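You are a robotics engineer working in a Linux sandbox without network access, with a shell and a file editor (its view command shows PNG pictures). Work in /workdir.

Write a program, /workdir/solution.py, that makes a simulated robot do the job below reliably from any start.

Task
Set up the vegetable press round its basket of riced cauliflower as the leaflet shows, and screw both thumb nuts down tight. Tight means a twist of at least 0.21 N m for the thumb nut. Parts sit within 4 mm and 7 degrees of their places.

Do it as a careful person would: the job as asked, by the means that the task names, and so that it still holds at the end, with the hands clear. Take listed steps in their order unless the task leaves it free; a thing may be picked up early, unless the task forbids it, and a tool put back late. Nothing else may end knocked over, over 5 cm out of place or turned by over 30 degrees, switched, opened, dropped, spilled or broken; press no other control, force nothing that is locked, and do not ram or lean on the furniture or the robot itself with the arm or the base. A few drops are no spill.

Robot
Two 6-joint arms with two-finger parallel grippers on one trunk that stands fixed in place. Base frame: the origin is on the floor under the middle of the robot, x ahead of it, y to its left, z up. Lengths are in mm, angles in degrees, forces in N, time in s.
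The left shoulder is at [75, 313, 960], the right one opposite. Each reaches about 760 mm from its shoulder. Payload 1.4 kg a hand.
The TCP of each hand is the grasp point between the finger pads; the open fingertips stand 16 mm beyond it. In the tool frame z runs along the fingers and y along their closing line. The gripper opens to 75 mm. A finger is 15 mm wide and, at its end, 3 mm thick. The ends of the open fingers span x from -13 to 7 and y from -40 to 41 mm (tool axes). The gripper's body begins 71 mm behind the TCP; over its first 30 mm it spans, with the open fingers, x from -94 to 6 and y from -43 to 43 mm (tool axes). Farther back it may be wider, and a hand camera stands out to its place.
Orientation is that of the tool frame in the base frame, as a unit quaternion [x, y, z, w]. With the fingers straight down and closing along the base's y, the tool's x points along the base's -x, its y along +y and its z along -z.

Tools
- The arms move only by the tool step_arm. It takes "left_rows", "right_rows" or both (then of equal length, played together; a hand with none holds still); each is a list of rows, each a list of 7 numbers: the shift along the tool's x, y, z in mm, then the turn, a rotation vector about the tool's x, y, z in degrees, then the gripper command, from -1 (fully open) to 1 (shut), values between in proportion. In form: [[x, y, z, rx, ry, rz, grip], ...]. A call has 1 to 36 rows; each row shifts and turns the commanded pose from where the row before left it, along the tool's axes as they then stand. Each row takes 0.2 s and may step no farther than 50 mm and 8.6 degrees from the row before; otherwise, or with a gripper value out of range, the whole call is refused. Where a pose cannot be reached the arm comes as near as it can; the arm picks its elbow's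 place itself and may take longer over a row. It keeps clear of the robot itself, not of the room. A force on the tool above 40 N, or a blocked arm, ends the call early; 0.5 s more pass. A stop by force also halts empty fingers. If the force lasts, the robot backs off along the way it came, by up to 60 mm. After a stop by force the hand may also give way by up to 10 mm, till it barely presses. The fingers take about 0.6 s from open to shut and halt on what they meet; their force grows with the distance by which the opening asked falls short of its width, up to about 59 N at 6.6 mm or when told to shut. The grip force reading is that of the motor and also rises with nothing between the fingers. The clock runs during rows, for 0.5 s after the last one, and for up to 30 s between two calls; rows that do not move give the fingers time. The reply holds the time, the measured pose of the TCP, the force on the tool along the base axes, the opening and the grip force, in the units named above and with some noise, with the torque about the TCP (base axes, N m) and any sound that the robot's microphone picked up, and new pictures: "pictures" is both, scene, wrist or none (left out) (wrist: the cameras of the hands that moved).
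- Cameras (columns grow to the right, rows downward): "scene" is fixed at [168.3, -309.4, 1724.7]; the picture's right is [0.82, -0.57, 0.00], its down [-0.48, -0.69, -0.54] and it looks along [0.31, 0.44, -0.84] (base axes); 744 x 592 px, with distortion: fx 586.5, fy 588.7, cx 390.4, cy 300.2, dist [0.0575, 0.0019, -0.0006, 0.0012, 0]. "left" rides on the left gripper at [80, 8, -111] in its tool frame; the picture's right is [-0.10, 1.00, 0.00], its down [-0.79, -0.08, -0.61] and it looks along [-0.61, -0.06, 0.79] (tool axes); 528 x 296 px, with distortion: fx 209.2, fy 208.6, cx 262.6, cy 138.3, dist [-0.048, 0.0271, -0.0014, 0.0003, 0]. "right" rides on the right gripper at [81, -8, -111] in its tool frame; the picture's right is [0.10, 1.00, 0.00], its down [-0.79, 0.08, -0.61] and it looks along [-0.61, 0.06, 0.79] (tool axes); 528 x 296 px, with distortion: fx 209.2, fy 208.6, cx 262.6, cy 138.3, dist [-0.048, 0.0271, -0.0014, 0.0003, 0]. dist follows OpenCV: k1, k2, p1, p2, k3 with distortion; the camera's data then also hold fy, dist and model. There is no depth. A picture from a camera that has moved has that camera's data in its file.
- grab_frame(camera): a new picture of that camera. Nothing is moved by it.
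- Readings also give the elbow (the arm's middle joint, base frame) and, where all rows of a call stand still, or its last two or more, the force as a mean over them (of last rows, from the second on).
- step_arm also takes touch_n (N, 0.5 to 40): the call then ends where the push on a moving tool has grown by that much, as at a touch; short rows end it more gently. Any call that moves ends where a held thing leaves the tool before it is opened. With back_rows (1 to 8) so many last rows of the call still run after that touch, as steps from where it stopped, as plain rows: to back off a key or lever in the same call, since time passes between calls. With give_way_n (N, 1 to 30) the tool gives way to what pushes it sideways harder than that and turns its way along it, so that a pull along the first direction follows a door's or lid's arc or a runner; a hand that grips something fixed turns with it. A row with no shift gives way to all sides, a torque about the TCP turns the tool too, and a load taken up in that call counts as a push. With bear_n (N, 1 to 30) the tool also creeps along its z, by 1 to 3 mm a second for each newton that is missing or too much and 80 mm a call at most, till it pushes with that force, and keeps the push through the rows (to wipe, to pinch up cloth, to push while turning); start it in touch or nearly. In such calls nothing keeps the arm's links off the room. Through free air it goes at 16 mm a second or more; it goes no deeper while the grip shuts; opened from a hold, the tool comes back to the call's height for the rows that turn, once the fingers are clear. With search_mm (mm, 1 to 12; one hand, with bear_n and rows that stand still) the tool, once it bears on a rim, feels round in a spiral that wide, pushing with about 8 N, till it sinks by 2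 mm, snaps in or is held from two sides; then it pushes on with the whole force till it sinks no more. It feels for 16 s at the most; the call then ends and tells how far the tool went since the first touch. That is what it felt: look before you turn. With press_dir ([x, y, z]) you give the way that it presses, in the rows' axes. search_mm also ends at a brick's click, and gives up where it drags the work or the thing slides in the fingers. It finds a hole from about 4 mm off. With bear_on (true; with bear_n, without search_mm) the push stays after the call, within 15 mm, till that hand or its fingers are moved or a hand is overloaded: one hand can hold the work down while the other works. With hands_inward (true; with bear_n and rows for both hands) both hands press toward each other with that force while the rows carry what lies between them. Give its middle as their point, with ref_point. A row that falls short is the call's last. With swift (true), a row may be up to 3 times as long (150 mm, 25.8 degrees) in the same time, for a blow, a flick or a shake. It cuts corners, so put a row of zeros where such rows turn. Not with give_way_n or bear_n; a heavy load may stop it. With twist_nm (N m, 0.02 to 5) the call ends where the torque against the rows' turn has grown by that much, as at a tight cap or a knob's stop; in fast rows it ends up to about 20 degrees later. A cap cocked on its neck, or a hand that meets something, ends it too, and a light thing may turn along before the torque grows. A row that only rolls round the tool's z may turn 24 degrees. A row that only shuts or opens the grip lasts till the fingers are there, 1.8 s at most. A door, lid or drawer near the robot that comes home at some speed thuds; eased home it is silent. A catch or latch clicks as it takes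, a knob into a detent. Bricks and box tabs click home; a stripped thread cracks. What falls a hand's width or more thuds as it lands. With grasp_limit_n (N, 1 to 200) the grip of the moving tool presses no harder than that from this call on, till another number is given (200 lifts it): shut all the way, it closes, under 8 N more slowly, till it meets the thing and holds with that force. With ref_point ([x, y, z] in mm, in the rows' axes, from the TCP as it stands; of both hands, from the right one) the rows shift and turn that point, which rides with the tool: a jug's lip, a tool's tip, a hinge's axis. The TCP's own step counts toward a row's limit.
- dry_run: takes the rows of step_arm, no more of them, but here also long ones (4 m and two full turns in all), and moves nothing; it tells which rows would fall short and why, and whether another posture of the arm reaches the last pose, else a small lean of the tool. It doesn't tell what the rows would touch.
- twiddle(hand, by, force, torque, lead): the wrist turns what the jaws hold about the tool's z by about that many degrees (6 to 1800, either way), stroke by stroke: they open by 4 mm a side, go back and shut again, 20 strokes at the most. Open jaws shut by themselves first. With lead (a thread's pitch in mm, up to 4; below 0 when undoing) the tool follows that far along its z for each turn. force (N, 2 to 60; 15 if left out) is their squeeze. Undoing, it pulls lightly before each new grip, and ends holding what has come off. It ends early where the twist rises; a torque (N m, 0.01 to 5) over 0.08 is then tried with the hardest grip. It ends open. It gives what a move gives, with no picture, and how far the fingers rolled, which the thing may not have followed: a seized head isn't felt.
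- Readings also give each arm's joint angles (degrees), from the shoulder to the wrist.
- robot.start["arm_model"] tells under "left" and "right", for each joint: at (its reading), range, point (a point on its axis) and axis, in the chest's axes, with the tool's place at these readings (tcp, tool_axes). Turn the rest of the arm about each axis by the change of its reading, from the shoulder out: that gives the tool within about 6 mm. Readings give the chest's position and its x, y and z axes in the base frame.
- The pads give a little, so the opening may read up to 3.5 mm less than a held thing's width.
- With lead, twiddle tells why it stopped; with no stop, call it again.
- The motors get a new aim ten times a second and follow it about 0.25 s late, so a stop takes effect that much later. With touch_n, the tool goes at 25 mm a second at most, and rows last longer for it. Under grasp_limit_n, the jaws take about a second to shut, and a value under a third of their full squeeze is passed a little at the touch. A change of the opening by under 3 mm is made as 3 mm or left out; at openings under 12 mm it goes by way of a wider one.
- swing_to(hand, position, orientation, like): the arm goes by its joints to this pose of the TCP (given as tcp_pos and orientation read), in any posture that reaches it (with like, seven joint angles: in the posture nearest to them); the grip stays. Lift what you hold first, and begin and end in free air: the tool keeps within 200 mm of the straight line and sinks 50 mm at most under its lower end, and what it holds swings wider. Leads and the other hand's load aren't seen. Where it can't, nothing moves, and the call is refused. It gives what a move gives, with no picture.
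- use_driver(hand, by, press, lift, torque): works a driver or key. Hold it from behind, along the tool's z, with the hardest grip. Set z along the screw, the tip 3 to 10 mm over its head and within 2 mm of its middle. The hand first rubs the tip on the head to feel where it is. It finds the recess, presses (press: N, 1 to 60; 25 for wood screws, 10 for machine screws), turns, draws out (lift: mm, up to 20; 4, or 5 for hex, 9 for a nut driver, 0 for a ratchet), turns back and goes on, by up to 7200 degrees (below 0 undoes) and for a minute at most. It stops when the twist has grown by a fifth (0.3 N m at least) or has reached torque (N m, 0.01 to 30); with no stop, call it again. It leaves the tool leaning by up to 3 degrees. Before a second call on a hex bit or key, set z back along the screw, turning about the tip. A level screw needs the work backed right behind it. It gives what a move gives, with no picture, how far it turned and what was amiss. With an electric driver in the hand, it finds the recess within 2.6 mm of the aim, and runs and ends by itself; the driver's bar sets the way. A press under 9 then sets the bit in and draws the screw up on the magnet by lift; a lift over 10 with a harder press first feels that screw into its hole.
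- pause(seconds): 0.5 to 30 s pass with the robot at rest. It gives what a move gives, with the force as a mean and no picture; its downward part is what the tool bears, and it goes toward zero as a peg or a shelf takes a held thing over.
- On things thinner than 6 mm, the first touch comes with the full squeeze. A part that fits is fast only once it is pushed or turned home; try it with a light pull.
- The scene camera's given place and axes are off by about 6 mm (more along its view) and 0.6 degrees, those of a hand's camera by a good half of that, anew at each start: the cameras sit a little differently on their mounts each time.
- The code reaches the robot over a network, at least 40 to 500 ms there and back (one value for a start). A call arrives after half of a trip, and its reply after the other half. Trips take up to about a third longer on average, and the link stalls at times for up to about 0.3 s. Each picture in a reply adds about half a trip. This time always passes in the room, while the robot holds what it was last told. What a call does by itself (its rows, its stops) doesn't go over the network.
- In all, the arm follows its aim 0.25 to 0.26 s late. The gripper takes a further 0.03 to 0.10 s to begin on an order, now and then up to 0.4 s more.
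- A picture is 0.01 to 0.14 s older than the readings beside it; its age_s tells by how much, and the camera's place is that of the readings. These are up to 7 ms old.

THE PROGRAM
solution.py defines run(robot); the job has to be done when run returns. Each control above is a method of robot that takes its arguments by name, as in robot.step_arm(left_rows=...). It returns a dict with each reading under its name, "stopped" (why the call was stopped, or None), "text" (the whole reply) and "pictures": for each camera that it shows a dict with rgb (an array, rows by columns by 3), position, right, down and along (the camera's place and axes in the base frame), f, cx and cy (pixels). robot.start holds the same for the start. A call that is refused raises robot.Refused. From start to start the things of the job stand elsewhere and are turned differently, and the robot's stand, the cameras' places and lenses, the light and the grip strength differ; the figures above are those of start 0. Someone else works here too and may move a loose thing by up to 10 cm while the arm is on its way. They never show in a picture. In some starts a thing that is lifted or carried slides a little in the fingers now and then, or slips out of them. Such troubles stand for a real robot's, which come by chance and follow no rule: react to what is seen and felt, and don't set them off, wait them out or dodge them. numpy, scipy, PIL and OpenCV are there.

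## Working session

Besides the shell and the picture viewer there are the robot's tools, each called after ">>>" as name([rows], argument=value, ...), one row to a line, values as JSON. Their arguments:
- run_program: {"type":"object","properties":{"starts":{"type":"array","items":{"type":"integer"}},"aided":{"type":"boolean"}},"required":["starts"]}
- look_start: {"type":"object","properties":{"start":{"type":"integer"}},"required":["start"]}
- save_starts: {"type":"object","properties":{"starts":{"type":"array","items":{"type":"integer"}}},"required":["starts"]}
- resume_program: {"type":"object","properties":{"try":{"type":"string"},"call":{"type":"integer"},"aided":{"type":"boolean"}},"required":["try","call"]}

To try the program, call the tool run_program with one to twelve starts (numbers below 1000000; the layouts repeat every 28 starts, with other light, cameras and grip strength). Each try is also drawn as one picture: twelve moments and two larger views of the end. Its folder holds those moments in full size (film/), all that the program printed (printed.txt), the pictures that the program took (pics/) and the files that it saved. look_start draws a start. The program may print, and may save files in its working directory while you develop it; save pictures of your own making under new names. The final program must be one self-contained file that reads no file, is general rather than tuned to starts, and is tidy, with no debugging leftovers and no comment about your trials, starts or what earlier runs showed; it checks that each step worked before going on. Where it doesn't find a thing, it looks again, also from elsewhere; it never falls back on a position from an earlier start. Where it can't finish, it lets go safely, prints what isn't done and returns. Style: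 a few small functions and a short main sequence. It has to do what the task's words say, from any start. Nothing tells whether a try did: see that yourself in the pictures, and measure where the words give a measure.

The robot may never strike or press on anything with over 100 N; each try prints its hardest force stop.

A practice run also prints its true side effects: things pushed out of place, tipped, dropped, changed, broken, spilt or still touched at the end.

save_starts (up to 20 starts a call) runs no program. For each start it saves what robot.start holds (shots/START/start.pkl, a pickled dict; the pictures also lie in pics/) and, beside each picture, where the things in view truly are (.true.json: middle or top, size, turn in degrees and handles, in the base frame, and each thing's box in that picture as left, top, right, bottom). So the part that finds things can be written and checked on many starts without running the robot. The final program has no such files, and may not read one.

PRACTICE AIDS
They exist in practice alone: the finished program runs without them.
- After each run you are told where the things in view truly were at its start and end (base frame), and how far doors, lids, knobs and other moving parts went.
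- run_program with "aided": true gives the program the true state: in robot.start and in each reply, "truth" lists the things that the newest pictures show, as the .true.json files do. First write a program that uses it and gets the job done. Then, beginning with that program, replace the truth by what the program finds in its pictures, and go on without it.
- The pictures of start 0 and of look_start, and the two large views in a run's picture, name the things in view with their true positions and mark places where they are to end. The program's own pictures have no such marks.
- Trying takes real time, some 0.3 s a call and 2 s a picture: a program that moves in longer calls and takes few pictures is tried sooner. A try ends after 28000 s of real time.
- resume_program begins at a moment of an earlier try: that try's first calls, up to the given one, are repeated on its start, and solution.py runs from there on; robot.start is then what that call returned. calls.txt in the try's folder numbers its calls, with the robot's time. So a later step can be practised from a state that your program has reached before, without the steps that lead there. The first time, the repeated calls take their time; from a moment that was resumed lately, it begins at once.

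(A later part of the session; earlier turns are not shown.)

```bash
cd /workdir && cat src/c_sight.py src/c_spot.py
```

```text
# ---------------------------------------------------------------- matching shapes to pictures

def hidden(shape, points, eye):
    """Which points the solids hide from the eye, all in the shape's frame."""
    rays = eye - points + 1e-6
    covered = np.zeros(points.shape[:-1], bool)

    def between(axis, low, high):
        a, b = (low + .15 - points[..., axis]) / rays[..., axis], (high - .15 - points[..., axis]) / rays[..., axis]
        return np.minimum(a, b), np.maximum(a, b)

    def within(x, radius):
        start, square = points[..., :2] - [x, 0], (rays[..., :2] ** 2).sum(-1)
        middle = -(start * rays[..., :2]).sum(-1) / square
        half = np.sqrt(np.maximum(middle ** 2 - ((start ** 2).sum(-1) - radius ** 2) / square, 0))
        return middle - half, middle + half

    for solid in shape:
        if isinstance(solid, Box):
            spans, bore = [between(0, -solid.half_x, solid.half_x), between(1, -solid.half_y, solid.half_y)], (9, 9)
        else:
            spans, bore = [within(solid.x, solid.radius - .15)], within(solid.x, solid.bore + .15)
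        enter, leave = np.swapaxes(spans + [between(2, solid.low, solid.high)], 0, 1)
        enter, leave = enter.max(0).clip(0), leave.min(0).clip(None, 1)
        covered |= (leave > enter) & ((bore[0] > enter) | (bore[1] < leave))
    return covered


def straight(a, b, spacing):
    """Points along an edge, each followed by the edge's direction."""
    a, b = np.array(a, float), np.array(b, float)
    count = 1 + int(norm(b - a) / spacing)
    return np.c_[a + np.outer((np.arange(count) + .5) / count, b - a), np.tile((b - a) / norm(b - a), (count, 1))]


def circle(x, radius, z, spacing):
    around = np.linspace(0, 2 * np.pi, max(10, int(2 * np.pi * radius / spacing)), False)
    cos, sin = np.cos(around), np.sin(around)
    return np.stack([x + radius * cos, radius * sin, 0 * cos + z, -sin, cos, 0 * cos], 1)


def outline(shape, eye, spacing):
    """The edges of a shape that the eye can see."""
    edges = []
    for solid in shape:
        levels = solid.low, solid.high
        if isinstance(solid, Box):
            posts = np.array([[1, 1], [-1, 1], [-1, -1], [1, -1]]) * solid[:2]
            edges += [straight([*a, z], [*b, z], spacing) for a, b in zip(posts, np.roll(posts, 1, 0)) for z in levels]
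        else:
            towards = eye[:2] - [solid.x, 0]
            sides = np.radians(heading(towards)) + np.array([1, -1]) * np.arccos(min(1, solid.radius / norm(towards)))
            posts = np.c_[solid.x + solid.radius * np.cos(sides), solid.radius * np.sin(sides)]
            edges += [circle(solid.x, solid.radius, z, spacing) for z in np.linspace(*levels, solid.rings)]
            edges += [circle(solid.x, solid.bore, z, spacing) for z in levels if solid.bore]
        edges += [straight([*post, solid.low], [*post, solid.high], spacing) for post in posts]
    edges = np.vstack(edges)
    return edges[~hidden(shape, edges[:, :3], eye)]


def finger_outline(width):
    edges = []
    for side in (1, -1):
        outer = [[FRONT, side * (width / 2 + thickness), z] for z, thickness, _ in BLADE[:-1]]
        inner = [[back, side * width / 2, z] for z, _, back in BLADE[:-1]]
        chain = outer[::-1] + [[FRONT, side * width / 2, BLADE[0, 0]]] + inner
        edges += [straight(a, b, 2) for a, b in zip(chain, chain[1:])]
    return np.vstack(edges)


def sample(image, pixels, method=cv2.INTER_LINEAR):
    grid = pixels.reshape(-1, pixels.shape[-2], 2).astype(np.float32)
    values = [cv2.remap(image, part, None, method) for part in np.array_split(grid, 1 + len(grid) // 30000)]
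    return np.concatenate(values).reshape(pixels.shape[:-1] + image.shape[2:])


class View:
    """A picture from a hand's camera, with the arm's readings at that moment."""

    def __init__(self, arm, picture):
        self.arm, self.picture, self.width = arm, picture, arm.width
        self.joints, self.error, self.other_arm = arm.joints, np.zeros(6), arm.other.balls(arm.other.pose, arm.other.width)
        lab = cv2.cvtColor(picture['rgb'][:204].astype(np.float32) / 255, cv2.COLOR_RGB2Lab)
        mottling = cv2.morphologyEx(cv2.GaussianBlur(abs(lab - cv2.medianBlur(lab, 5))[..., 0], (0, 0), 1), cv2.MORPH_OPEN, np.ones((5, 5)))
        self.lab = np.dstack([lab, np.tanh(mottling / 2)])
        self.mask_fingers()
        smooth = cv2.GaussianBlur(lab * np.float32([1, 1.5, 1.5]), (0, 0), .7) / 32
        dx, dy = cv2.Scharr(smooth, -1, 1, 0), cv2.Scharr(smooth, -1, 0, 1)
        xx, xy, yy = (dx * dx).sum(-1), 2 * (dx * dy).sum(-1), (dy * dy).sum(-1)
        peak = cv2.dilate(xx + yy, np.ones((5, 5))) + 3 * np.median(xx + yy) + 2
        self.tensor, self.field, self.fields = np.dstack([xx, xy, yy]), np.dstack([(xx - yy) / peak, xy / peak]), {}

    def mask_fingers(self):
        self.clear = np.zeros(self.lab.shape[:2], np.uint8)
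        self.clear[2:-2, 2:-2] = 1
        for side in (1, -1):
            hull = np.array([[x, side * (self.width / 2 + y), z + 2] for z, thickness, back in BLADE
                             for x in (FRONT + 1, back) for y in (-2, thickness + 3)])
            cv2.fillConvexPoly(self.clear, cv2.convexHull(self.project(carry(inv(self.arm.mount), hull)).astype(np.int32)), 0)

    @cached_property
    def pits(self):
        """How plainly each pixel belongs to a small dark hole in wood."""
        light, (a, b) = cv2.GaussianBlur(self.lab[..., 0], (0, 0), .7), cv2.split(cv2.blur(self.lab[..., 1:3], (15, 15)))
        strokes = np.ones((1, 15)), np.ones((15, 1)), np.eye(11), np.eye(11)[::-1]
        rim = np.min([cv2.morphologyEx(light, cv2.MORPH_CLOSE, np.uint8(stroke)) for stroke in strokes], 0)
        return cv2.dilate(np.tanh(4 * (rim - light) / (rim + 10)) ** 2 * ((a > 0) & (b > 10) & (b > a)), np.ones((3, 3)))

    @property
    def camera(self):
        return stepped(self.arm.tool_pose(self.joints) @ self.arm.mount, self.error)

    def project(self, points):
        """Pixels of points that are given in the camera's frame."""
        lens = self.picture
        k1, k2, p1, p2 = lens['dist'][:4]
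        depth = points[..., 2].clip(5)
        x, y = points[..., 0] / depth, points[..., 1] / depth
        square = x * x + y * y
        scale = 1 + square * (k1 + k2 * square) + 2 * (p1 * y + p2 * x)
        return np.stack([lens['f'] * (x * scale + p2 * square) + lens['cx'], lens['fy'] * (y * scale + p1 * square) + lens['cy']], -1)

    def trace(self, pose, edges):
        """Pixels and normals of the edges of something at that pose in the camera's frame."""
        pixels = self.project(carry(pose, edges[..., :3]))
        along = self.project(carry(pose, edges[..., :3] + edges[..., 3:] / 2)) - pixels + 1e-9
        return pixels, along[..., ::-1] * [1, -1] / norm(along, axis=-1, keepdims=True)

    def support(self, pose, edges, blur, mottled=False):
        """How plainly the picture shows each edge, give or take the blur: 1 at best, 0 by chance."""
        if blur not in self.fields:
            self.fields = {blur: cv2.GaussianBlur(self.field, (0, 0), blur) * np.hypot(1, blur / .9, dtype=np.float32)}
        pixels, normals = self.trace(pose.astype(np.float32), edges.astype(np.float32))
        field, x, y = sample(self.fields[blur], pixels), normals[..., 0], normals[..., 1]
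        support = (field[..., 0] * (x * x - y * y) + field[..., 1] * 2 * x * y).clip(-.5, 1)
        return support + .7 * sample(self.lab, pixels)[..., 3] - .5 if mottled else support

    def nearest_edges(self, pixels, normals, reach):
        """How far along each normal the likeliest edge lies, and how much to trust it."""
        shifts, (x, y) = np.arange(-reach - 1, reach + 1.1, .25), normals.T
        tensors = sample(self.tensor, pixels[:, None] + shifts[:, None] * normals[:, None])
        profile = np.sqrt(abs((tensors * np.c_[x * x, x * y, y * y][:, None]).sum(-1)))
        profile = cv2.GaussianBlur(profile, (9, 1), 1.6)
        before, here, after = profile[:, :-2], profile[:, 1:-1], profile[:, 2:]
        merit = (here > before) * (here >= after) * here / (here + 4) * np.exp(-1.4 * (shifts[1:-1] / reach) ** 2)
        best = np.arange(len(pixels)), merit.argmax(1)
        before, here, after = before[best], here[best], after[best]
        fraction = ((before - after) / (before - 2 * here + after - 1e-6)).clip(-1, 1)
        return shifts[best[1] + 1] + fraction / 8, (merit[best] > 0) * here ** 2 / (here ** 2 + 9)

    def shows(self, points, things):
        """Which points lie in the picture, hidden neither by an arm nor by one of the things."""
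        camera, (middles, radii) = self.camera, self.other_arm
        rays, middles = carry(inv(camera), points), carry(inv(camera), middles)
        shown = sample(self.clear, self.project(rays[:, None]))[:, 0] > 0
        rays, points = rays[shown], points[shown]
        squares, products = (rays ** 2).sum(1, keepdims=True), rays @ middles.T
        share = (products / squares).clip(0, 1)
        covered = (share * (share * squares - 2 * products) < (radii + 2.5) ** 2 - (middles ** 2).sum(1)).any(1)
        for thing in things:
            middle = (inv(camera) @ [*thing.middle, 1])[:3]
            near = middle @ middle - (rays @ middle) ** 2 / squares[:, 0] < thing.size ** 2
            if near.any():
                covered[near] |= hidden(thing.shape, carry(inv(thing.pose), points[near]), (inv(thing.pose) @ camera)[:3, 3])
        shown[shown] = ~covered
        return shown

    def edges(self, thing, things=(), coarse=1):
        """The edges of a thing that are in sight among the other things."""
        edges = outline(thing.shape, (inv(thing.pose) @ self.camera)[:3, 3], coarse * (1 + thing.radius / 30))
        return edges[self.shows(carry(thing.pose, edges[:, :3]), [other for other in things if other is not thing])]


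def climb(score, middle, spread, blurs, count=300):
    """Random search for the values with the best score, which narrows as the blur shrinks."""
    rng, scatter = np.random.default_rng(0), np.diag(np.square(spread))
    for blur in blurs:
        trials = rng.multivariate_normal(middle, scatter, count)
        best = trials[np.argsort(-score(trials, blur))[:count // 15]]
        middle, scatter = best.mean(0), .75 * (best - middle).T @ (best - middle) / len(best) + .15 * scatter
    return middle


def fit(sightings, poses_for, values, spread, reaches):
    """Adjusts values until the sighted edges lie on edges of the pictures.

    A sighting is a view and the edges of something in it; poses_for(values) gives each sighting's pose
    in its camera's frame. The spread tells how far from zero each value may be expected.
    """
    values, prior = np.array(values, float), np.diag(np.asarray(spread, float) ** -2)
    for reach in reaches:
        poses = poses_for(values)
        slopes = np.stack([step_between(poses, poses_for(values + nudge)) * 100 for nudge in np.eye(len(values)) / 100], -1)
        rows = [np.zeros((0, len(values) + 2))]
        for (view, edges), pose, slope in zip(sightings, poses, slopes):
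            if len(edges):
                pixels, normals = view.trace(pose, edges)
                moved = view.project(carry(stepped(pose, np.eye(6) / 100), edges[:, :3])) - pixels
                rows.append(np.column_stack([(100 * moved * normals).sum(-1).T @ slope, *view.nearest_edges(pixels, normals, reach)]))
        rows, change = np.vstack(rows), 0 * values
        effect, misses, trust = rows[:, :-2], rows[:, -2], rows[:, -1]
        for _ in range(5):
            weighted = effect.T * trust / (1 + ((misses - effect @ change) / (.3 * reach)) ** 2)
            change = np.linalg.solve(weighted @ effect + prior, weighted @ misses - prior @ values)
        values += change
    return values


def matcher(views, thing, things=(), coarse=2):
    """A function that tells how well the views bear out the thing at poses near its own."""
    sightings = [(view, inv(view.camera), view.edges(thing, things, coarse)) for view in views]
    count = 8 + sum(len(edges) for *_, edges in sightings)
    return lambda poses, blur: sum((view.support(seen @ poses, edges, blur, thing.name == 'spring').sum(-1) for view, seen, edges in sightings if len(edges)),
                                   np.zeros(poses.shape[:-2])) / count


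VIEW_SPREAD = np.array([.8, .8, .8, .15, .15, .15])


def refine(views, thing, things, spread, blurs):
    """Moves the thing, within about the spread, to where the views show it; returns how well they do."""
    match, rough = matcher(views, thing, things), Thing(thing.name, thing.pose)
    nudge = climb(lambda nudges, blur: match(rough.nudged(nudges), blur) - .004 * ((nudges / spread) ** 2).sum(1), np.zeros(6), spread, blurs)
    thing.pose, cameras = rough.nudged(nudge), np.array([view.camera for view in views])
    values = fit([(view, view.edges(thing, things)) for view in views],
                 lambda values: inv(stepped(cameras, values[6:].reshape(-1, 6))) @ rough.nudged(values[:6]),
                 np.r_[nudge, np.zeros(6 * len(views))], np.r_[spread, np.tile(VIEW_SPREAD, len(views) - 1), VIEW_SPREAD / 4], (2, 1.5, 1.5, 1))
    thing.pose = rough.nudged(values[:6])
    return matcher(views, thing, things)(thing.pose, 1)


def anchor(view, landmarks, things):
    """Corrects the pose of the view's camera by where the landmarks appear."""
    camera, poses = view.camera, np.array([landmark.pose for landmark in landmarks])
    view.error = fit([(view, view.edges(landmark, things)) for landmark in landmarks], lambda error: inv(stepped(camera, error)) @ poses,
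                     np.zeros(6), VIEW_SPREAD, (4, 4, 3, 2, 1.5, 1.5))


def colours(views, points):
    """Lightness, a, b and mottling of the points in each view, and whether that view shows them."""
    pixels = [view.project(carry(inv(view.camera), points)) for view in views]
    lab = np.array([sample(view.lab, spots) for view, spots in zip(views, pixels)])
    return *np.moveaxis(lab, -1, 0), np.array([sample(view.clear, spots) for view, spots in zip(views, pixels)])


def table_grid(spacing, height):
    x, y = np.mgrid[100:860:spacing, -720:760:spacing]
    return np.dstack([x, y, 0 * x + height]).astype(float)


def coloured_slab(views, name, has_colour, yaws):
    """The rough pose of the slab whose top best covers a patch of its colour."""
    slab = SHAPES[name][0]
    grid = table_grid(8, TABLE + slab.high)
    _, a, b, _, shown = colours(views, grid)
    votes = (shown * (has_colour(grid, a, b) - .3)).sum(0) / (shown.sum(0) + .5)
    around = np.dstack([*np.mgrid[-240:241:8, -240:241:8], np.zeros((61, 61))])
    masks = [(abs(carry(frame(yaw=-yaw), around)[..., :2]) < slab[:2]).all(-1) for yaw in yaws]
    scores = np.array([cv2.filter2D(votes, -1, mask / mask.sum(), borderType=cv2.BORDER_CONSTANT) for mask in masks])
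    if scores.max() < .08:
        raise Failed(f'the {name} is not to be seen')
    turn, row, column = np.unravel_index(scores.argmax(), scores.shape)
    return Thing(name, frame(*grid[row, column, :2], TABLE, yaw=yaws[turn]))


# ---------------------------------------------------------------- calibration

ERROR_SPREAD = np.array([.7, 1, 1, 2.5, 2.5, 2, 10, 6, 5, .5, 1.5, .01, 3, 3, 5, .25, .25, .25, 4])


def slid(pose, values):
    """The pose, slid and turned on the table."""
    return frame(*pose[:3, 3]) @ frame(values[..., 0], values[..., 1], yaw=values[..., 2]) @ frame(*-pose[:3, 3]) @ pose


def slide_into_place(views, thing, spread, blurs, things=()):
    """Slides the thing on the table to where the views show it; returns how well they do."""
    match = matcher(views, thing, things, 3)
    thing.pose = slid(thing.pose, climb(lambda slides, blur: match(slid(thing.pose, slides), blur), np.zeros(3), spread, blurs))
    return match(thing.pose, 1)


def calibrate_mount(arm, views):
    """Finds where the camera sits from where the fingers appear."""
    shifts = np.stack(combos(np.arange(-10, 11), np.arange(-10, 11), np.arange(-15, 16, 3), 0, 0, 0), 1)
    tools = inv(stepped(arm.read_mount, shifts))
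    scores = sum(view.support(tools, finger_outline(view.width)[::3], 1).mean(1) for view in views)
    arm.errors[12:18] = shifts[scores.argmax()]
    for view in views:
        view.mask_fingers()


def calibrate_roughly(arm, views, base):
    """Searches for the arm's errors and the base's pose that explain the views; returns that pose."""
    known, edges = arm.errors[6:], [outline(base.shape, (inv(base.pose) @ view.camera)[:3, 3], 25) for view in views]

    def score(trials, blur):
        arm.errors = np.c_[trials[:, :6], np.tile(known, (len(trials), 1))]
        poses = slid(base.pose, trials[:, 6:])
        return np.mean([view.support(inv(view.camera) @ poses, some, blur).mean(1) for view, some in zip(views, edges)], 0)

    best = climb(score, np.zeros(9), np.r_[ERROR_SPREAD[:6], 15, 15, 5], np.repeat([9, 6, 4, 3, 2, 1], 4), 900)
    arm.errors = np.r_[best[:6], known]
    return slid(base.pose, best[6:])


def calibrate_elbow(arm, views, landmarks):
    """Searches for the error of the stretched elbow that explains the views."""
    views, scores = [view for view in views if view.arm is arm and stretch(view.joints)], {}
    for error in np.linspace(-3, 3, 25):
        arm.errors[18] = error
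        scores[error] = sum(matcher(views, landmark)(landmark.pose, 1.5) for landmark in landmarks) - error ** 2 / 50
    arm.errors[18] = max(scores, key=scores.get)


def calibrate(arms, views, landmarks, things, reaches):
    """Fits the arms' errors and the landmarks' places on the table to all the views."""
    starts = [landmark.pose for landmark in landmarks]
    views = [view for arm in arms for view in views if view.arm is arm]

    def poses_for(values):
        cameras = []
        for arm, errors in zip(arms, values[:38].reshape(2, 19)):
            arm.errors = errors.copy()
            cameras += list(inv(arm.tool_pose(np.array([view.joints for view in views if view.arm is arm])) @ arm.mount))
        for landmark, start, slide in zip(landmarks, starts, values[38:].reshape(-1, 3)):
            landmark.pose = slid(start, slide)
        tools = {arm: inv(arm.mount) for arm in arms}
        return np.concatenate([cameras @ landmark.pose for landmark in landmarks] + [[tools[view.arm] for view in views]])

    sightings = [(view, view.edges(landmark, things)) for landmark in landmarks for view in views]
    sightings += [(view, finger_outline(view.width)[::3]) for view in views]
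    values = np.concatenate([arm.errors for arm in arms] + [np.zeros(3 * len(landmarks))])
    poses_for(fit(sightings, poses_for, values, np.r_[ERROR_SPREAD, ERROR_SPREAD, [50, 50, 20] * len(landmarks)] / 5, reaches))


# ---------------------------------------------------------------- spotting loose parts

# Each part's colour (Lab) and the angles by which it can lie tipped.
# The shiny springs are known by their mottling, and the bar, whose wood looks like the table, by its holes.
LOOKS = {'drain grid': ((54, -27, 22), (0,)), 'basket': ((44, 1, 12), (0,)), 'drip pan': ((70, 1, 1), (0,)),
         'press plate': ((82, 1, 6), (0,)), 'pusher block': ((32, 10, 15), (0, 90)), 'collar': ((42, 4, 36), (0, 30)),
         'thumb nut': ((24, 1, 1), (0, 46, 90, 180)), 'spring': ((48, 2, 6), (0, 90, 90)), 'cross bar': ((52, 12, 29), (0,))}
EYES = frame(*combos(0, 0, 0, 0, np.arange(6, 180, 12), np.arange(0, 360, 20)))


@cache
def templates(name):
    """For each side that a part is seen from: 32 of its edges in order round its middle, 8 points on it and 8 beside it."""
    part, rings = Thing(name, frame()), []
    shape = part.shape[:1] if name == 'cross bar' else part.shape
    for eye in EYES:
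        edges = outline(shape, part.middle + 300 * eye[:3, 2], .7 + part.radius / 30) - [*part.middle, 0, 0, 0]
        edges = edges[np.unique((edges[:, :3] @ eye[:3, :2] * 12 / part.size).round(), axis=0, return_index=True)[1]]
        rings.append(edges[np.argsort(heading(edges[:, :3] @ eye[:3, :3]))[np.linspace(0, len(edges) - 1, 32).astype(int)]])
    rings = np.float32(rings)
    return rings, np.hstack([scale * rings[:, ::4, :3] for scale in (.65, 1.8)])


def pitted(views, points, things):
    """How plainly the views show a hole at each point; a point that none of them shows stays doubtful."""
    total, weights = np.full(len(points), .06), np.full(len(points), .3)
    for view in views:
        shown = view.shows(points, things)
        if shown.any():
            seen = carry(inv(view.camera), points[shown])
            weight = (250 / norm(seen, axis=1).clip(250)) ** 2
            total[shown] += weight * sample(view.pits, view.project(seen[:, None]))[:, 0]
            weights[shown] += weight
    return total / weights


def likeness(views, name, poses, things, blur):
    """How well the views bear out a part's edges all round, and its colour, with its middle at each of many poses."""
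    colour, total, weights = np.float32([*LOOKS[name][0], 1]), np.zeros((len(poses), 6)), np.full((len(poses), 1), .4)
    tolerance = np.float32([40, 7, 12, .3] if name == 'spring' else [8, 3, 5, 9] + abs(colour) / 4)
    for view in views:
        shown = view.shows(poses[:, :3, 3], things)
        if shown.any():
            seen = (inv(view.camera) @ poses[shown]).astype(np.float32)
            sides = ((seen[:, None, :3, 3] @ seen[:, :3, :3])[:, 0] @ EYES[:, :3, 2].T).argmin(1)
            edges, points = (template[sides] for template in templates(name))
            quarters = view.support(seen, edges, blur).reshape(-1, 4, 8).mean(2)
            tints = np.exp(-(sample(view.lab, view.project(carry(seen, points))) - colour) ** 2 @ tolerance ** -2 / 2)
            weight = (250 / norm(seen[:, :3, 3:], axis=1).clip(250)) ** 2
            total[shown] += weight * np.c_[quarters, tints.reshape(-1, 2, 8).mean(2)]
            weights[shown] += weight
    *quarters, inside, outside = (total / weights).T
    scores = (np.mean(quarters, 0) + np.min(quarters, 0)) * np.minimum(.25 + inside, .5) + .5 * inside - .3 * outside
    if name == 'cross bar':
        holes = [pitted(views, (poses @ [x, 0, 9, 1])[:, :3], things) for x in (ROD_X, -ROD_X)]
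        scores = .33 * scores + .35 * (np.mean(holes, 0) + np.min(holes, 0))
    return scores


def ground(points, slabs):
    """The height of the table, or of a slab on it, under each point."""
    heights = np.full(points.shape[:-1], float(TABLE))
    for slab in slabs:
        box = slab.shape[0]
        heights[(abs((points - slab.pose[:3, 3]) @ slab.pose[:3, :2]) < box[:2]).all(-1)] = TABLE + box.high + ROUNDING
    return heights


def spot(views, name, places, slabs, things):
    """The likeness and the pose of the likeliest such part that rests near one of the places and is none of the things."""
    rng, part = np.random.default_rng(0), Thing(name, frame())
    skin = part.skin() - part.middle

    def thrown(somewhere):
        return frame(*somewhere[:, :2].T, pitch=rng.choice(LOOKS[name][1], len(somewhere)), yaw=rng.uniform(0, 360, len(somewhere)))

    if name == 'cross bar':
        holes = np.repeat(places * [1, 1, 0], 8, 0) + rng.uniform([-4, -4, TABLE + 16], [4, 4, TABLE + 30], (8 * len(places), 3))
        poses = thrown(np.repeat(holes[np.argsort(-pitted(views, holes, things))[:200]], 150, 0)) @ frame(ROD_X)
    else:
        poses = thrown(np.repeat(places, len(LOOKS[name][1]), 0))
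    for blur, count in zip(np.geomspace(2 + min(part.size, 70) / 25, 1, 9), (300, 100, 60, 40, 30, 20, 20, 10, 10)):
        points = carry(poses, skin)
        poses[:, 2, 3] += (ground(points, slabs) - points[..., 2]).max(1)
        poses = poses[np.min([thing.distance(poses[:, :3, 3] + [0, 0, 3]) for thing in things], 0) > 5.5]
        scores = likeness(views, name, poses, things, blur)
        order = np.argsort(-scores)
        kinds = np.c_[poses[order, :2, 3] / 25, poses[order, :3, 2] * 1.2].round()
        best = poses[order[np.sort(np.unique(kinds, axis=0, return_index=True)[1])[:count]]]
        parents = np.resize(best, (int(300 * count ** .5), 4, 4))
        nudges = frame(*rng.normal(0, blur * np.r_[1.2, 1.2, 0, np.array([35, 35, 70]) / part.size], (len(parents), 6)).T)
        children = rigid((nudges @ parents)[:, :3, :3], (nudges + parents)[:, :3, 3])
        poses = np.concatenate([best, children, thrown(children[:10 * count, :3, 3])])
    return scores.max(), best[0] @ frame(z=-part.height / 2)
```

```bash
cd /workdir && cat src/d_bench.py src/e_plan.py
```

```text
# ---------------------------------------------------------------- the bench

# Poses of the left tool (x, y, yaw, tilt) high above everything; the right one's are their mirror images.
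LOOKOUTS = [(230, 200, 20, 18), (250, 170, -15, 18), (280, 200, -70, 24), (260, 260, -40, 17), (250, 300, 0, 16)]
SURE = .52  # the likeness of a part from afar that needs no closer look
LOOSE_SPREAD = np.array([4, 4, 4, 3, 3, 3])


def lookout(arm, x, y, yaw, tilt):
    return frame(x, arm.side * y, 1050, pitch=180 - tilt, yaw=arm.side * yaw)


class Bench:
    """The two arms and what they have found out about the things on the table."""

    def __init__(self, robot):
        self.arms = left, right = Arm(robot, 'left'), Arm(robot, 'right')
        left.other, right.other = right, left
        self.furniture = [Thing('stand', frame())]
        self.base, self.boards, self.loose, self.fitted = None, [], [], []
        self.rng = np.random.default_rng(0)

    @property
    def things(self):
        return self.slabs + self.loose + self.fitted

    @property
    def slabs(self):
        return [self.base] + self.boards

    def besides(self, part):
        return [thing for thing in self.furniture + self.things if thing is not part]

    def obstacles(self, arm):
        return self.besides(arm.load) + [arm.other]

    def move(self, arm, goal):
        arm.follow(arm.route(goal, self.obstacles(arm)))

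    def park(self, arm):
        """Takes the arm up and back, and aside if the press stands before it."""
        aside = np.clip((arm.side * self.base.pose[1, 3] - 80) / 3, 0, 60)
        goal = arm.root @ frame(yaw=arm.side * aside) @ inv(arm.root) @ lookout(arm, *LOOKOUTS[-1])
        if norm(step_between(arm.pose, goal)) > 30:
            self.move(arm, goal)

    def nearer_arm(self, point):
        """The arm that is nearer to the point, with the other one out of its way."""
        arm = self.arms[int(point[1] < 0)]
        self.park(arm.other)
        return arm

    def watch(self, arm, target, distance, earlier=(), stretched=False, count=1200):
        """Moves the arm's camera to a clear view of the target that differs from the earlier views."""
        draw, obstacles = self.rng.uniform, self.obstacles(arm)
        poses = frame(pitch=180 - draw(-10, 60, count), yaw=heading(target - arm.root[:3, 3]) + draw(-80, 80, count))
        poses = poses @ frame(roll=draw(-15, 15, count))
        farther = draw(0, 1, count) ** 2
        aims = arm.mount @ frame(roll=draw(10, 19, count) * 170 / distance, pitch=draw(-15, 15, count)) @ frame(z=distance * (1 + farther))
        poses[:, :3, 3] = target - (poses @ aims)[:, :3, 3]
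        poses = poses[(arm.gaps(poses, obstacles, OPEN).min(1) > 22) & (poses[:, 2, 3] > TABLE + 75)]
        rays = (poses @ arm.mount)[:, :3, 3] - target
        lengths = norm(rays, axis=1)
        rays /= lengths[:, None]
        sight = target + rays[:, None] * np.arange(50, distance, 12)[:, None]
        merit = np.min([obstacle.distance(sight) for obstacle in obstacles], (0, 2)).clip(-15, 15) / 20 - lengths / distance
        merit += 2 * rays[:, 2].clip(0, .6) - norm(poses[:, :3, 3] - arm.pose[:3, 3], axis=1) / 1500
        merit += stretch(arm.read_joints(poses)) * (.8 if stretched else -.4)
        for view in earlier:
            before = view.camera[:3, 3] - target
            merit += norm(np.cross(rays, before / norm(before)), axis=1) * 1.5 / len(earlier)
        for pose in poses[np.argsort(-merit)[:4]]:
            try:
                self.move(arm, pose)
                arm.set_opening(OPEN)
                return arm.look()
            except Failed:
                continue
        raise Failed(f'the {arm.name} hand finds no place to look from')

    def look_out(self):
        """Views of the whole table from high above."""
        views = []
        for arm in self.arms:
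            arm.follow([frame(*arm.pose[:2, 3], 1050, pitch=155), lookout(arm, *LOOKOUTS[-1])])
        for arm in self.arms:
            for place in LOOKOUTS:
                arm.follow([lookout(arm, *place)])
                views.append(arm.look())
        return views

    def find_base(self, views):
        """Finds the red base, and from it how far the arms' readings are off."""
        self.base = coloured_slab(views, 'base', lambda grid, a, b: (a - .9 * b > 4) & (a > 10), np.arange(-90, 90, 4))
        poses = []
        for arm in self.arms:
            own = [view for view in views if view.arm is arm]
            calibrate_mount(arm, own)
            poses.append(calibrate_roughly(arm, own, self.base))
        self.base.pose = stepped(poses[0], step_between(*poses) / 2)
        for arm, pose in zip(self.arms, poses):
            arm.errors[6:12] = step_between(arm.root, self.base.pose @ inv(pose) @ arm.root)
        calibrate(self.arms, views, [self.base], [], (3, 3, 2, 2, 1.5, 1.5))

    def find_furniture(self, views):
        """Finds the green boards on both sides, the leaflet behind the left one, and how far to the right the room may end."""
        for side in (1, -1):
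            board = coloured_slab(views, 'board', lambda grid, a, b: (a < -1) & (a + .6 * b < 6) & (side * grid[..., 1] > side * self.base.pose[1, 3]),
                                  np.arange(-44, 45, 4))
            slide_into_place(views, board, [15, 15, 4], np.repeat([6, 4, 2, 1], 2))
            self.boards.append(board)
        leaflet = Thing('leaflet', self.boards[0].pose @ frame(195, pitch=31))
        slide_into_place(views, leaflet, [15, 25, 4], np.repeat([9, 6, 4, 2, 1], 2))
        self.furniture += [leaflet, Thing('wall', self.boards[1].pose @ frame(y=-390))]

    def look_over(self):
        """Views of the press, of both boards and of the table round them."""
        views = []
        for arm, board in zip(self.arms, self.boards):
            self.park(arm.other)
            for count in range(4):
                views.append(self.watch(arm, self.base.pose[:3, 3] + [0, 0, 50], 290, views[-1 - count:], stretched=count == 3))
            for x, y in ((-130, -100), (30, -100), (170, -100), (130, 70), (0, 150), (-110, 80)):
                views.append(self.watch(arm, (board.pose @ [x, arm.side * y, 10, 1])[:3], 250, views[-1:], stretched=True))
        return views

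    def survey(self):
        """Looks over the table, first from above and then from closer by, and finds all the parts."""
        views = self.look_out()
        self.find_base(views)
        self.find_furniture(views)
        self.furniture.append(Thing('unseen parts', frame(600, 0, TABLE)))
        views += self.look_over()
        self.furniture.pop()
        calibrate(self.arms, views, self.slabs, self.slabs, (5, 4, 3, 3))
        for arm in self.arms:
            calibrate_elbow(arm, views, self.slabs)
        calibrate(self.arms, views, self.slabs, self.slabs, (3, 2, 2, 1.5, 1.5))
        guesses = [self.guess(name, views, self.places) for name in LOOKS for _ in range(1 + (name in PAIRED))]
        for likely, part in guesses:
            if likely < SURE and not self.inspect(part):
                self.seek(part, views, 3)

    @property
    def places(self):
        """Points all over the part of the table where things may lie."""
        grid = table_grid(7, TABLE)
        return grid[np.min([slab.distance(grid) for slab in self.slabs], 0) < 150]

    def guess(self, name, views, places):
        """Adds the likeliest such part near the places to the loose ones; returns its likeness and the part."""
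        likely, pose = spot(views, name, places, self.slabs, self.furniture + self.things)
        self.loose.append(Thing(name, pose))
        return likely, self.loose[-1]

    def circle_round(self, target, distance, count=2):
        """Views of the target from different sides."""
        arm, views = self.nearer_arm(target), []
        for _ in range(count):
            views.append(self.watch(arm, target, distance, views))
        return views

    def inspect(self, part):
        """Looks closely at a part and corrects its pose; returns the views if each of them bears it out."""
        others = self.besides(part)
        for _ in range(3):
            views = self.circle_round(part.middle, part.viewing_distance)
            refine(views, part, others, LOOSE_SPREAD, (4, 3, 2, 1))
            guesses = [(likeness(views, part.name, part.centred[None], others, 1)[0], part.pose),
                       spot(views, part.name, part.middle + self.rng.normal(0, 20 + part.radius / 1.5, (2500, 3)), self.slabs, others)]
            likely, part.pose = max(guesses, key=lambda guess: guess[0])
            if likely < .32:
                return None
            refine(views, part, others, LOOSE_SPREAD / 2, (2, 1, 1))
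            if all(likeness([view], part.name, part.centred[None], others, 1.5) + matcher([view], part, others)(part.pose, 1) > .42 for view in views):
                return views

    def seek(self, part, views, tries):
        """Inspects the places where the views make a part likeliest, one after the other; returns close views once it is found."""
        places = self.places
        for _ in range(tries):
            part.pose = spot(views, part.name, places, self.slabs, self.besides(part))[1]
            places = places[part.distance(places + [0, 0, 15]) > 20]
            if close_views := self.inspect(part):
                return close_views

    def locate(self, part):
        """Returns close views of a part. If it isn't where it was, it is sought nearby, and then everywhere."""
        last_seen = np.r_[part.middle[:2], TABLE + 20]
        views = self.inspect(part) or self.seek(part, self.circle_round(last_seen, 300, 3), 2)
        views = views or self.seek(part, self.look_over(), 4)
        if not views:
            raise Failed(f'the {part.name} is not to be found')
        return views


# ---------------------------------------------------------------- planning how to hold and move a part

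# How thick a part is where it is gripped, how high, how deep the fingers may reach beyond, and how far off its axis.
Grip = namedtuple('Grip', 'width heights depths asides alongs', defaults=((0,), (0,)))
GRIPS = {
    'drip pan': Grip(3.5, (24,), (12,), (66.2, -66.2)),
    'drain grid': Grip(4.2, (24,), (8,), (48.1, -48.1)),
    'basket': Grip(3, (74,), (16,), (43.5, -43.5)),
    'press plate': Grip(21, (26,), (6,)),
    'pusher block': Grip(42, (44,), (8,)),
    'cross bar': Grip(36, (12,), (4,), alongs=(0, 20, -20)),
    'spring': Grip(17, (26,), (6, 1.5)),
    'collar': Grip(22, (7.5,), (0,)),
    'thumb nut': Grip(32, (17, 14), (3,)),
}
PLAY = 12  # how much wider than a part the fingers open
BACK_OFF = frame(z=-30)
RELAY = 2.5  # putting a part down on its way weighs as much as this risk
Leg = namedtuple('Leg', 'risk arm hold goal')


def holds(name):
    """Poses of the part in the tool's frame in which it can be held, and their drawbacks."""
    grip = GRIPS[name]
    tilt, height, depth, aside, along = combos(np.arange(-60, 141, 5), *grip[1:])
    tools = frame(along, aside, height, pitch=202 - tilt) @ frame(z=depth, pitch=-22) @ inv(PAD)
    return inv(tools), ((tilt - 22) / 70) ** 2 + abs(along) / 100 + (grip.depths[0] - depth + grip.heights[0] - height) / 15


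def spins(part):
    """Turns that leave the part looking the same."""
    flips = (0, 180) if part.name in ('pusher block', 'cross bar', 'spring', 'collar') else (0,)
    flip, yaw = combos(flips, np.arange(0, 360, 180 if part.name == 'cross bar' else 10))
    return frame(z=part.height / 2, pitch=flip, yaw=yaw) @ frame(z=-part.height / 2)


def access(bench, arm, part, pose, rise, some_holds):
    """For each hold, the tool's best pose to lift the part by the rise from that pose, or to lower it there, and its risk."""
    obstacles = bench.besides(part) + [Thing(part.name, pose)]
    # A thin wall can be taken with the fingers canted: it lines up with them as they shut.
    spin, cant = combos(range(len(spins(part))), (0, 10, -10, 20, -20) if pose is part.pose and GRIPS[part.name].width < 6 else 0)
    tools = pose @ spins(part)[spin] @ inv(some_holds)[:, None] @ frame(z=8, roll=cant) @ frame(z=-8)
    gaps, free = np.full(tools.shape[:2] + (3,), 999.), (tools[..., 2, 2] < .2) & (arm.spare(tools) > 1)
    for way in (tools, frame(z=rise) @ tools, tools @ BACK_OFF, frame(z=rise / 2) @ tools):
        if free.any():
            gaps[free] = np.minimum(gaps[free], arm.gaps(way[free], obstacles, GRIPS[part.name].width + PLAY))
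            free &= (gaps > [6, 3, -1.5]).all(-1)
    risks = np.where(free, np.exp(-gaps.clip(-5) / [30, 12, 3]) @ [2, 2, .5] + abs(cant) / 20, np.inf)
    return tools[np.arange(len(tools)), risks.argmin(1)], risks.min(1)


def rests(bench, part, count):
    """Free, level places on and between the boards where the part can be put down."""
    draw, (left, right) = bench.rng.uniform, (board.pose for board in bench.boards)
    pitch = bench.rng.choice((0, 0, 90) if lean(part.pose) > 60 else (0,), 1000)
    poses = stepped(left, draw(-.1, 1.1, (1000, 1)) * step_between(left, right)) @ frame(draw(-110, 80, 1000), pitch=pitch, yaw=draw(0, 360, 1000))
    points = np.hstack([carry(poses, part.skin()) + shift for shift in np.transpose(combos((-12, 12), (-12, 12), 0))])
    floors = ground(points, bench.slabs)
    lifts = (floors - points[..., 2]).max(1)
    room = np.min([thing.distance(points + np.outer(lifts, [0, 0, 1])[:, None]) for thing in [bench.base] + bench.loose if thing is not part], (0, 2))
    return (frame(z=lifts) @ poses)[(np.ptp(floors, 1) == 0) & (room > 15)][:count]


def first_leg(bench, part, stations, rise):
    """The first leg of the least risky way by which the part gets to the last station, from that high above it."""
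    (some_holds, drawbacks), poses = holds(part.name), [part.pose, *stations]
    found = [[access(bench, arm, part, pose, rise if pose is poses[-1] else 30, some_holds) for arm in bench.arms] for pose in poses]
    risks = np.array([[risk for _, risk in row] for row in found])
    # A small part rights itself if it is let go a little askew, as if it were in a neighbouring hold.
    askew = norm(step_between(*(some_holds[k] for k in combos(*2 * [range(len(some_holds))]))), axis=1).reshape(len(some_holds), -1)
    changes = np.where(askew < (17 if part.size < 25 else 1), (askew / 15) ** 2, np.inf) + risks[..., None, :]
    legs = risks[:, None] + np.concatenate([changes[:-1].min(-1) + RELAY, risks[-1:]]) + drawbacks
    onward = np.r_[np.full(len(stations), np.inf), 0]
    for _ in range(3):
        onward[1:-1] = (legs.min((2, 3)) + onward).min(1)[1:-1]
    totals = legs[0] + onward[:, None, None]
    station, arm, hold = np.unravel_index(totals.argmin(), totals.shape)
    goal = found[station][arm][0][changes[station, arm, hold].argmin()] @ some_holds[hold]
    return Leg(totals.min(), bench.arms[arm], some_holds[hold], goal if station < len(stations) else None)


class Seat:
    """A part's place in the press. Heights are those of its foot above the table."""

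    def __init__(self, bench, name, x, mouth, bottom):
        self.bench, self.name, self.x, self.mouth, self.bottom = bench, name, x, mouth, bottom
        self.safe = max(bottom, mouth - 30)  # from here on the part finds its way by itself
        self.rise = mouth - self.safe + 12

    def at(self, height):
        return self.bench.base.pose @ frame(self.x, 0, height)

    def leg(self, part, relays=0):
        return first_leg(self.bench, part, [*rests(self.bench, part, relays), self.at(self.safe)], self.rise)


# The leaflet's steps: how high each part's foot is where it first meets the press, and in its place.
STEPS = {'drip pan': (36, 30), 'drain grid': (51, 34), 'basket': (58, 40), 'press plate': (111, 90), 'pusher block': (124, 100),
         'cross bar': (235, 160), 'spring': (235, 178), 'collar': (235, 213.5), 'thumb nut': (235, 229.5)}
PAIRED = 'spring', 'collar', 'thumb nut'


def seats_for(bench, name):
    return [Seat(bench, name, x, *STEPS[name]) for x in ((ROD_X, -ROD_X) if name in PAIRED else (0,))]
```

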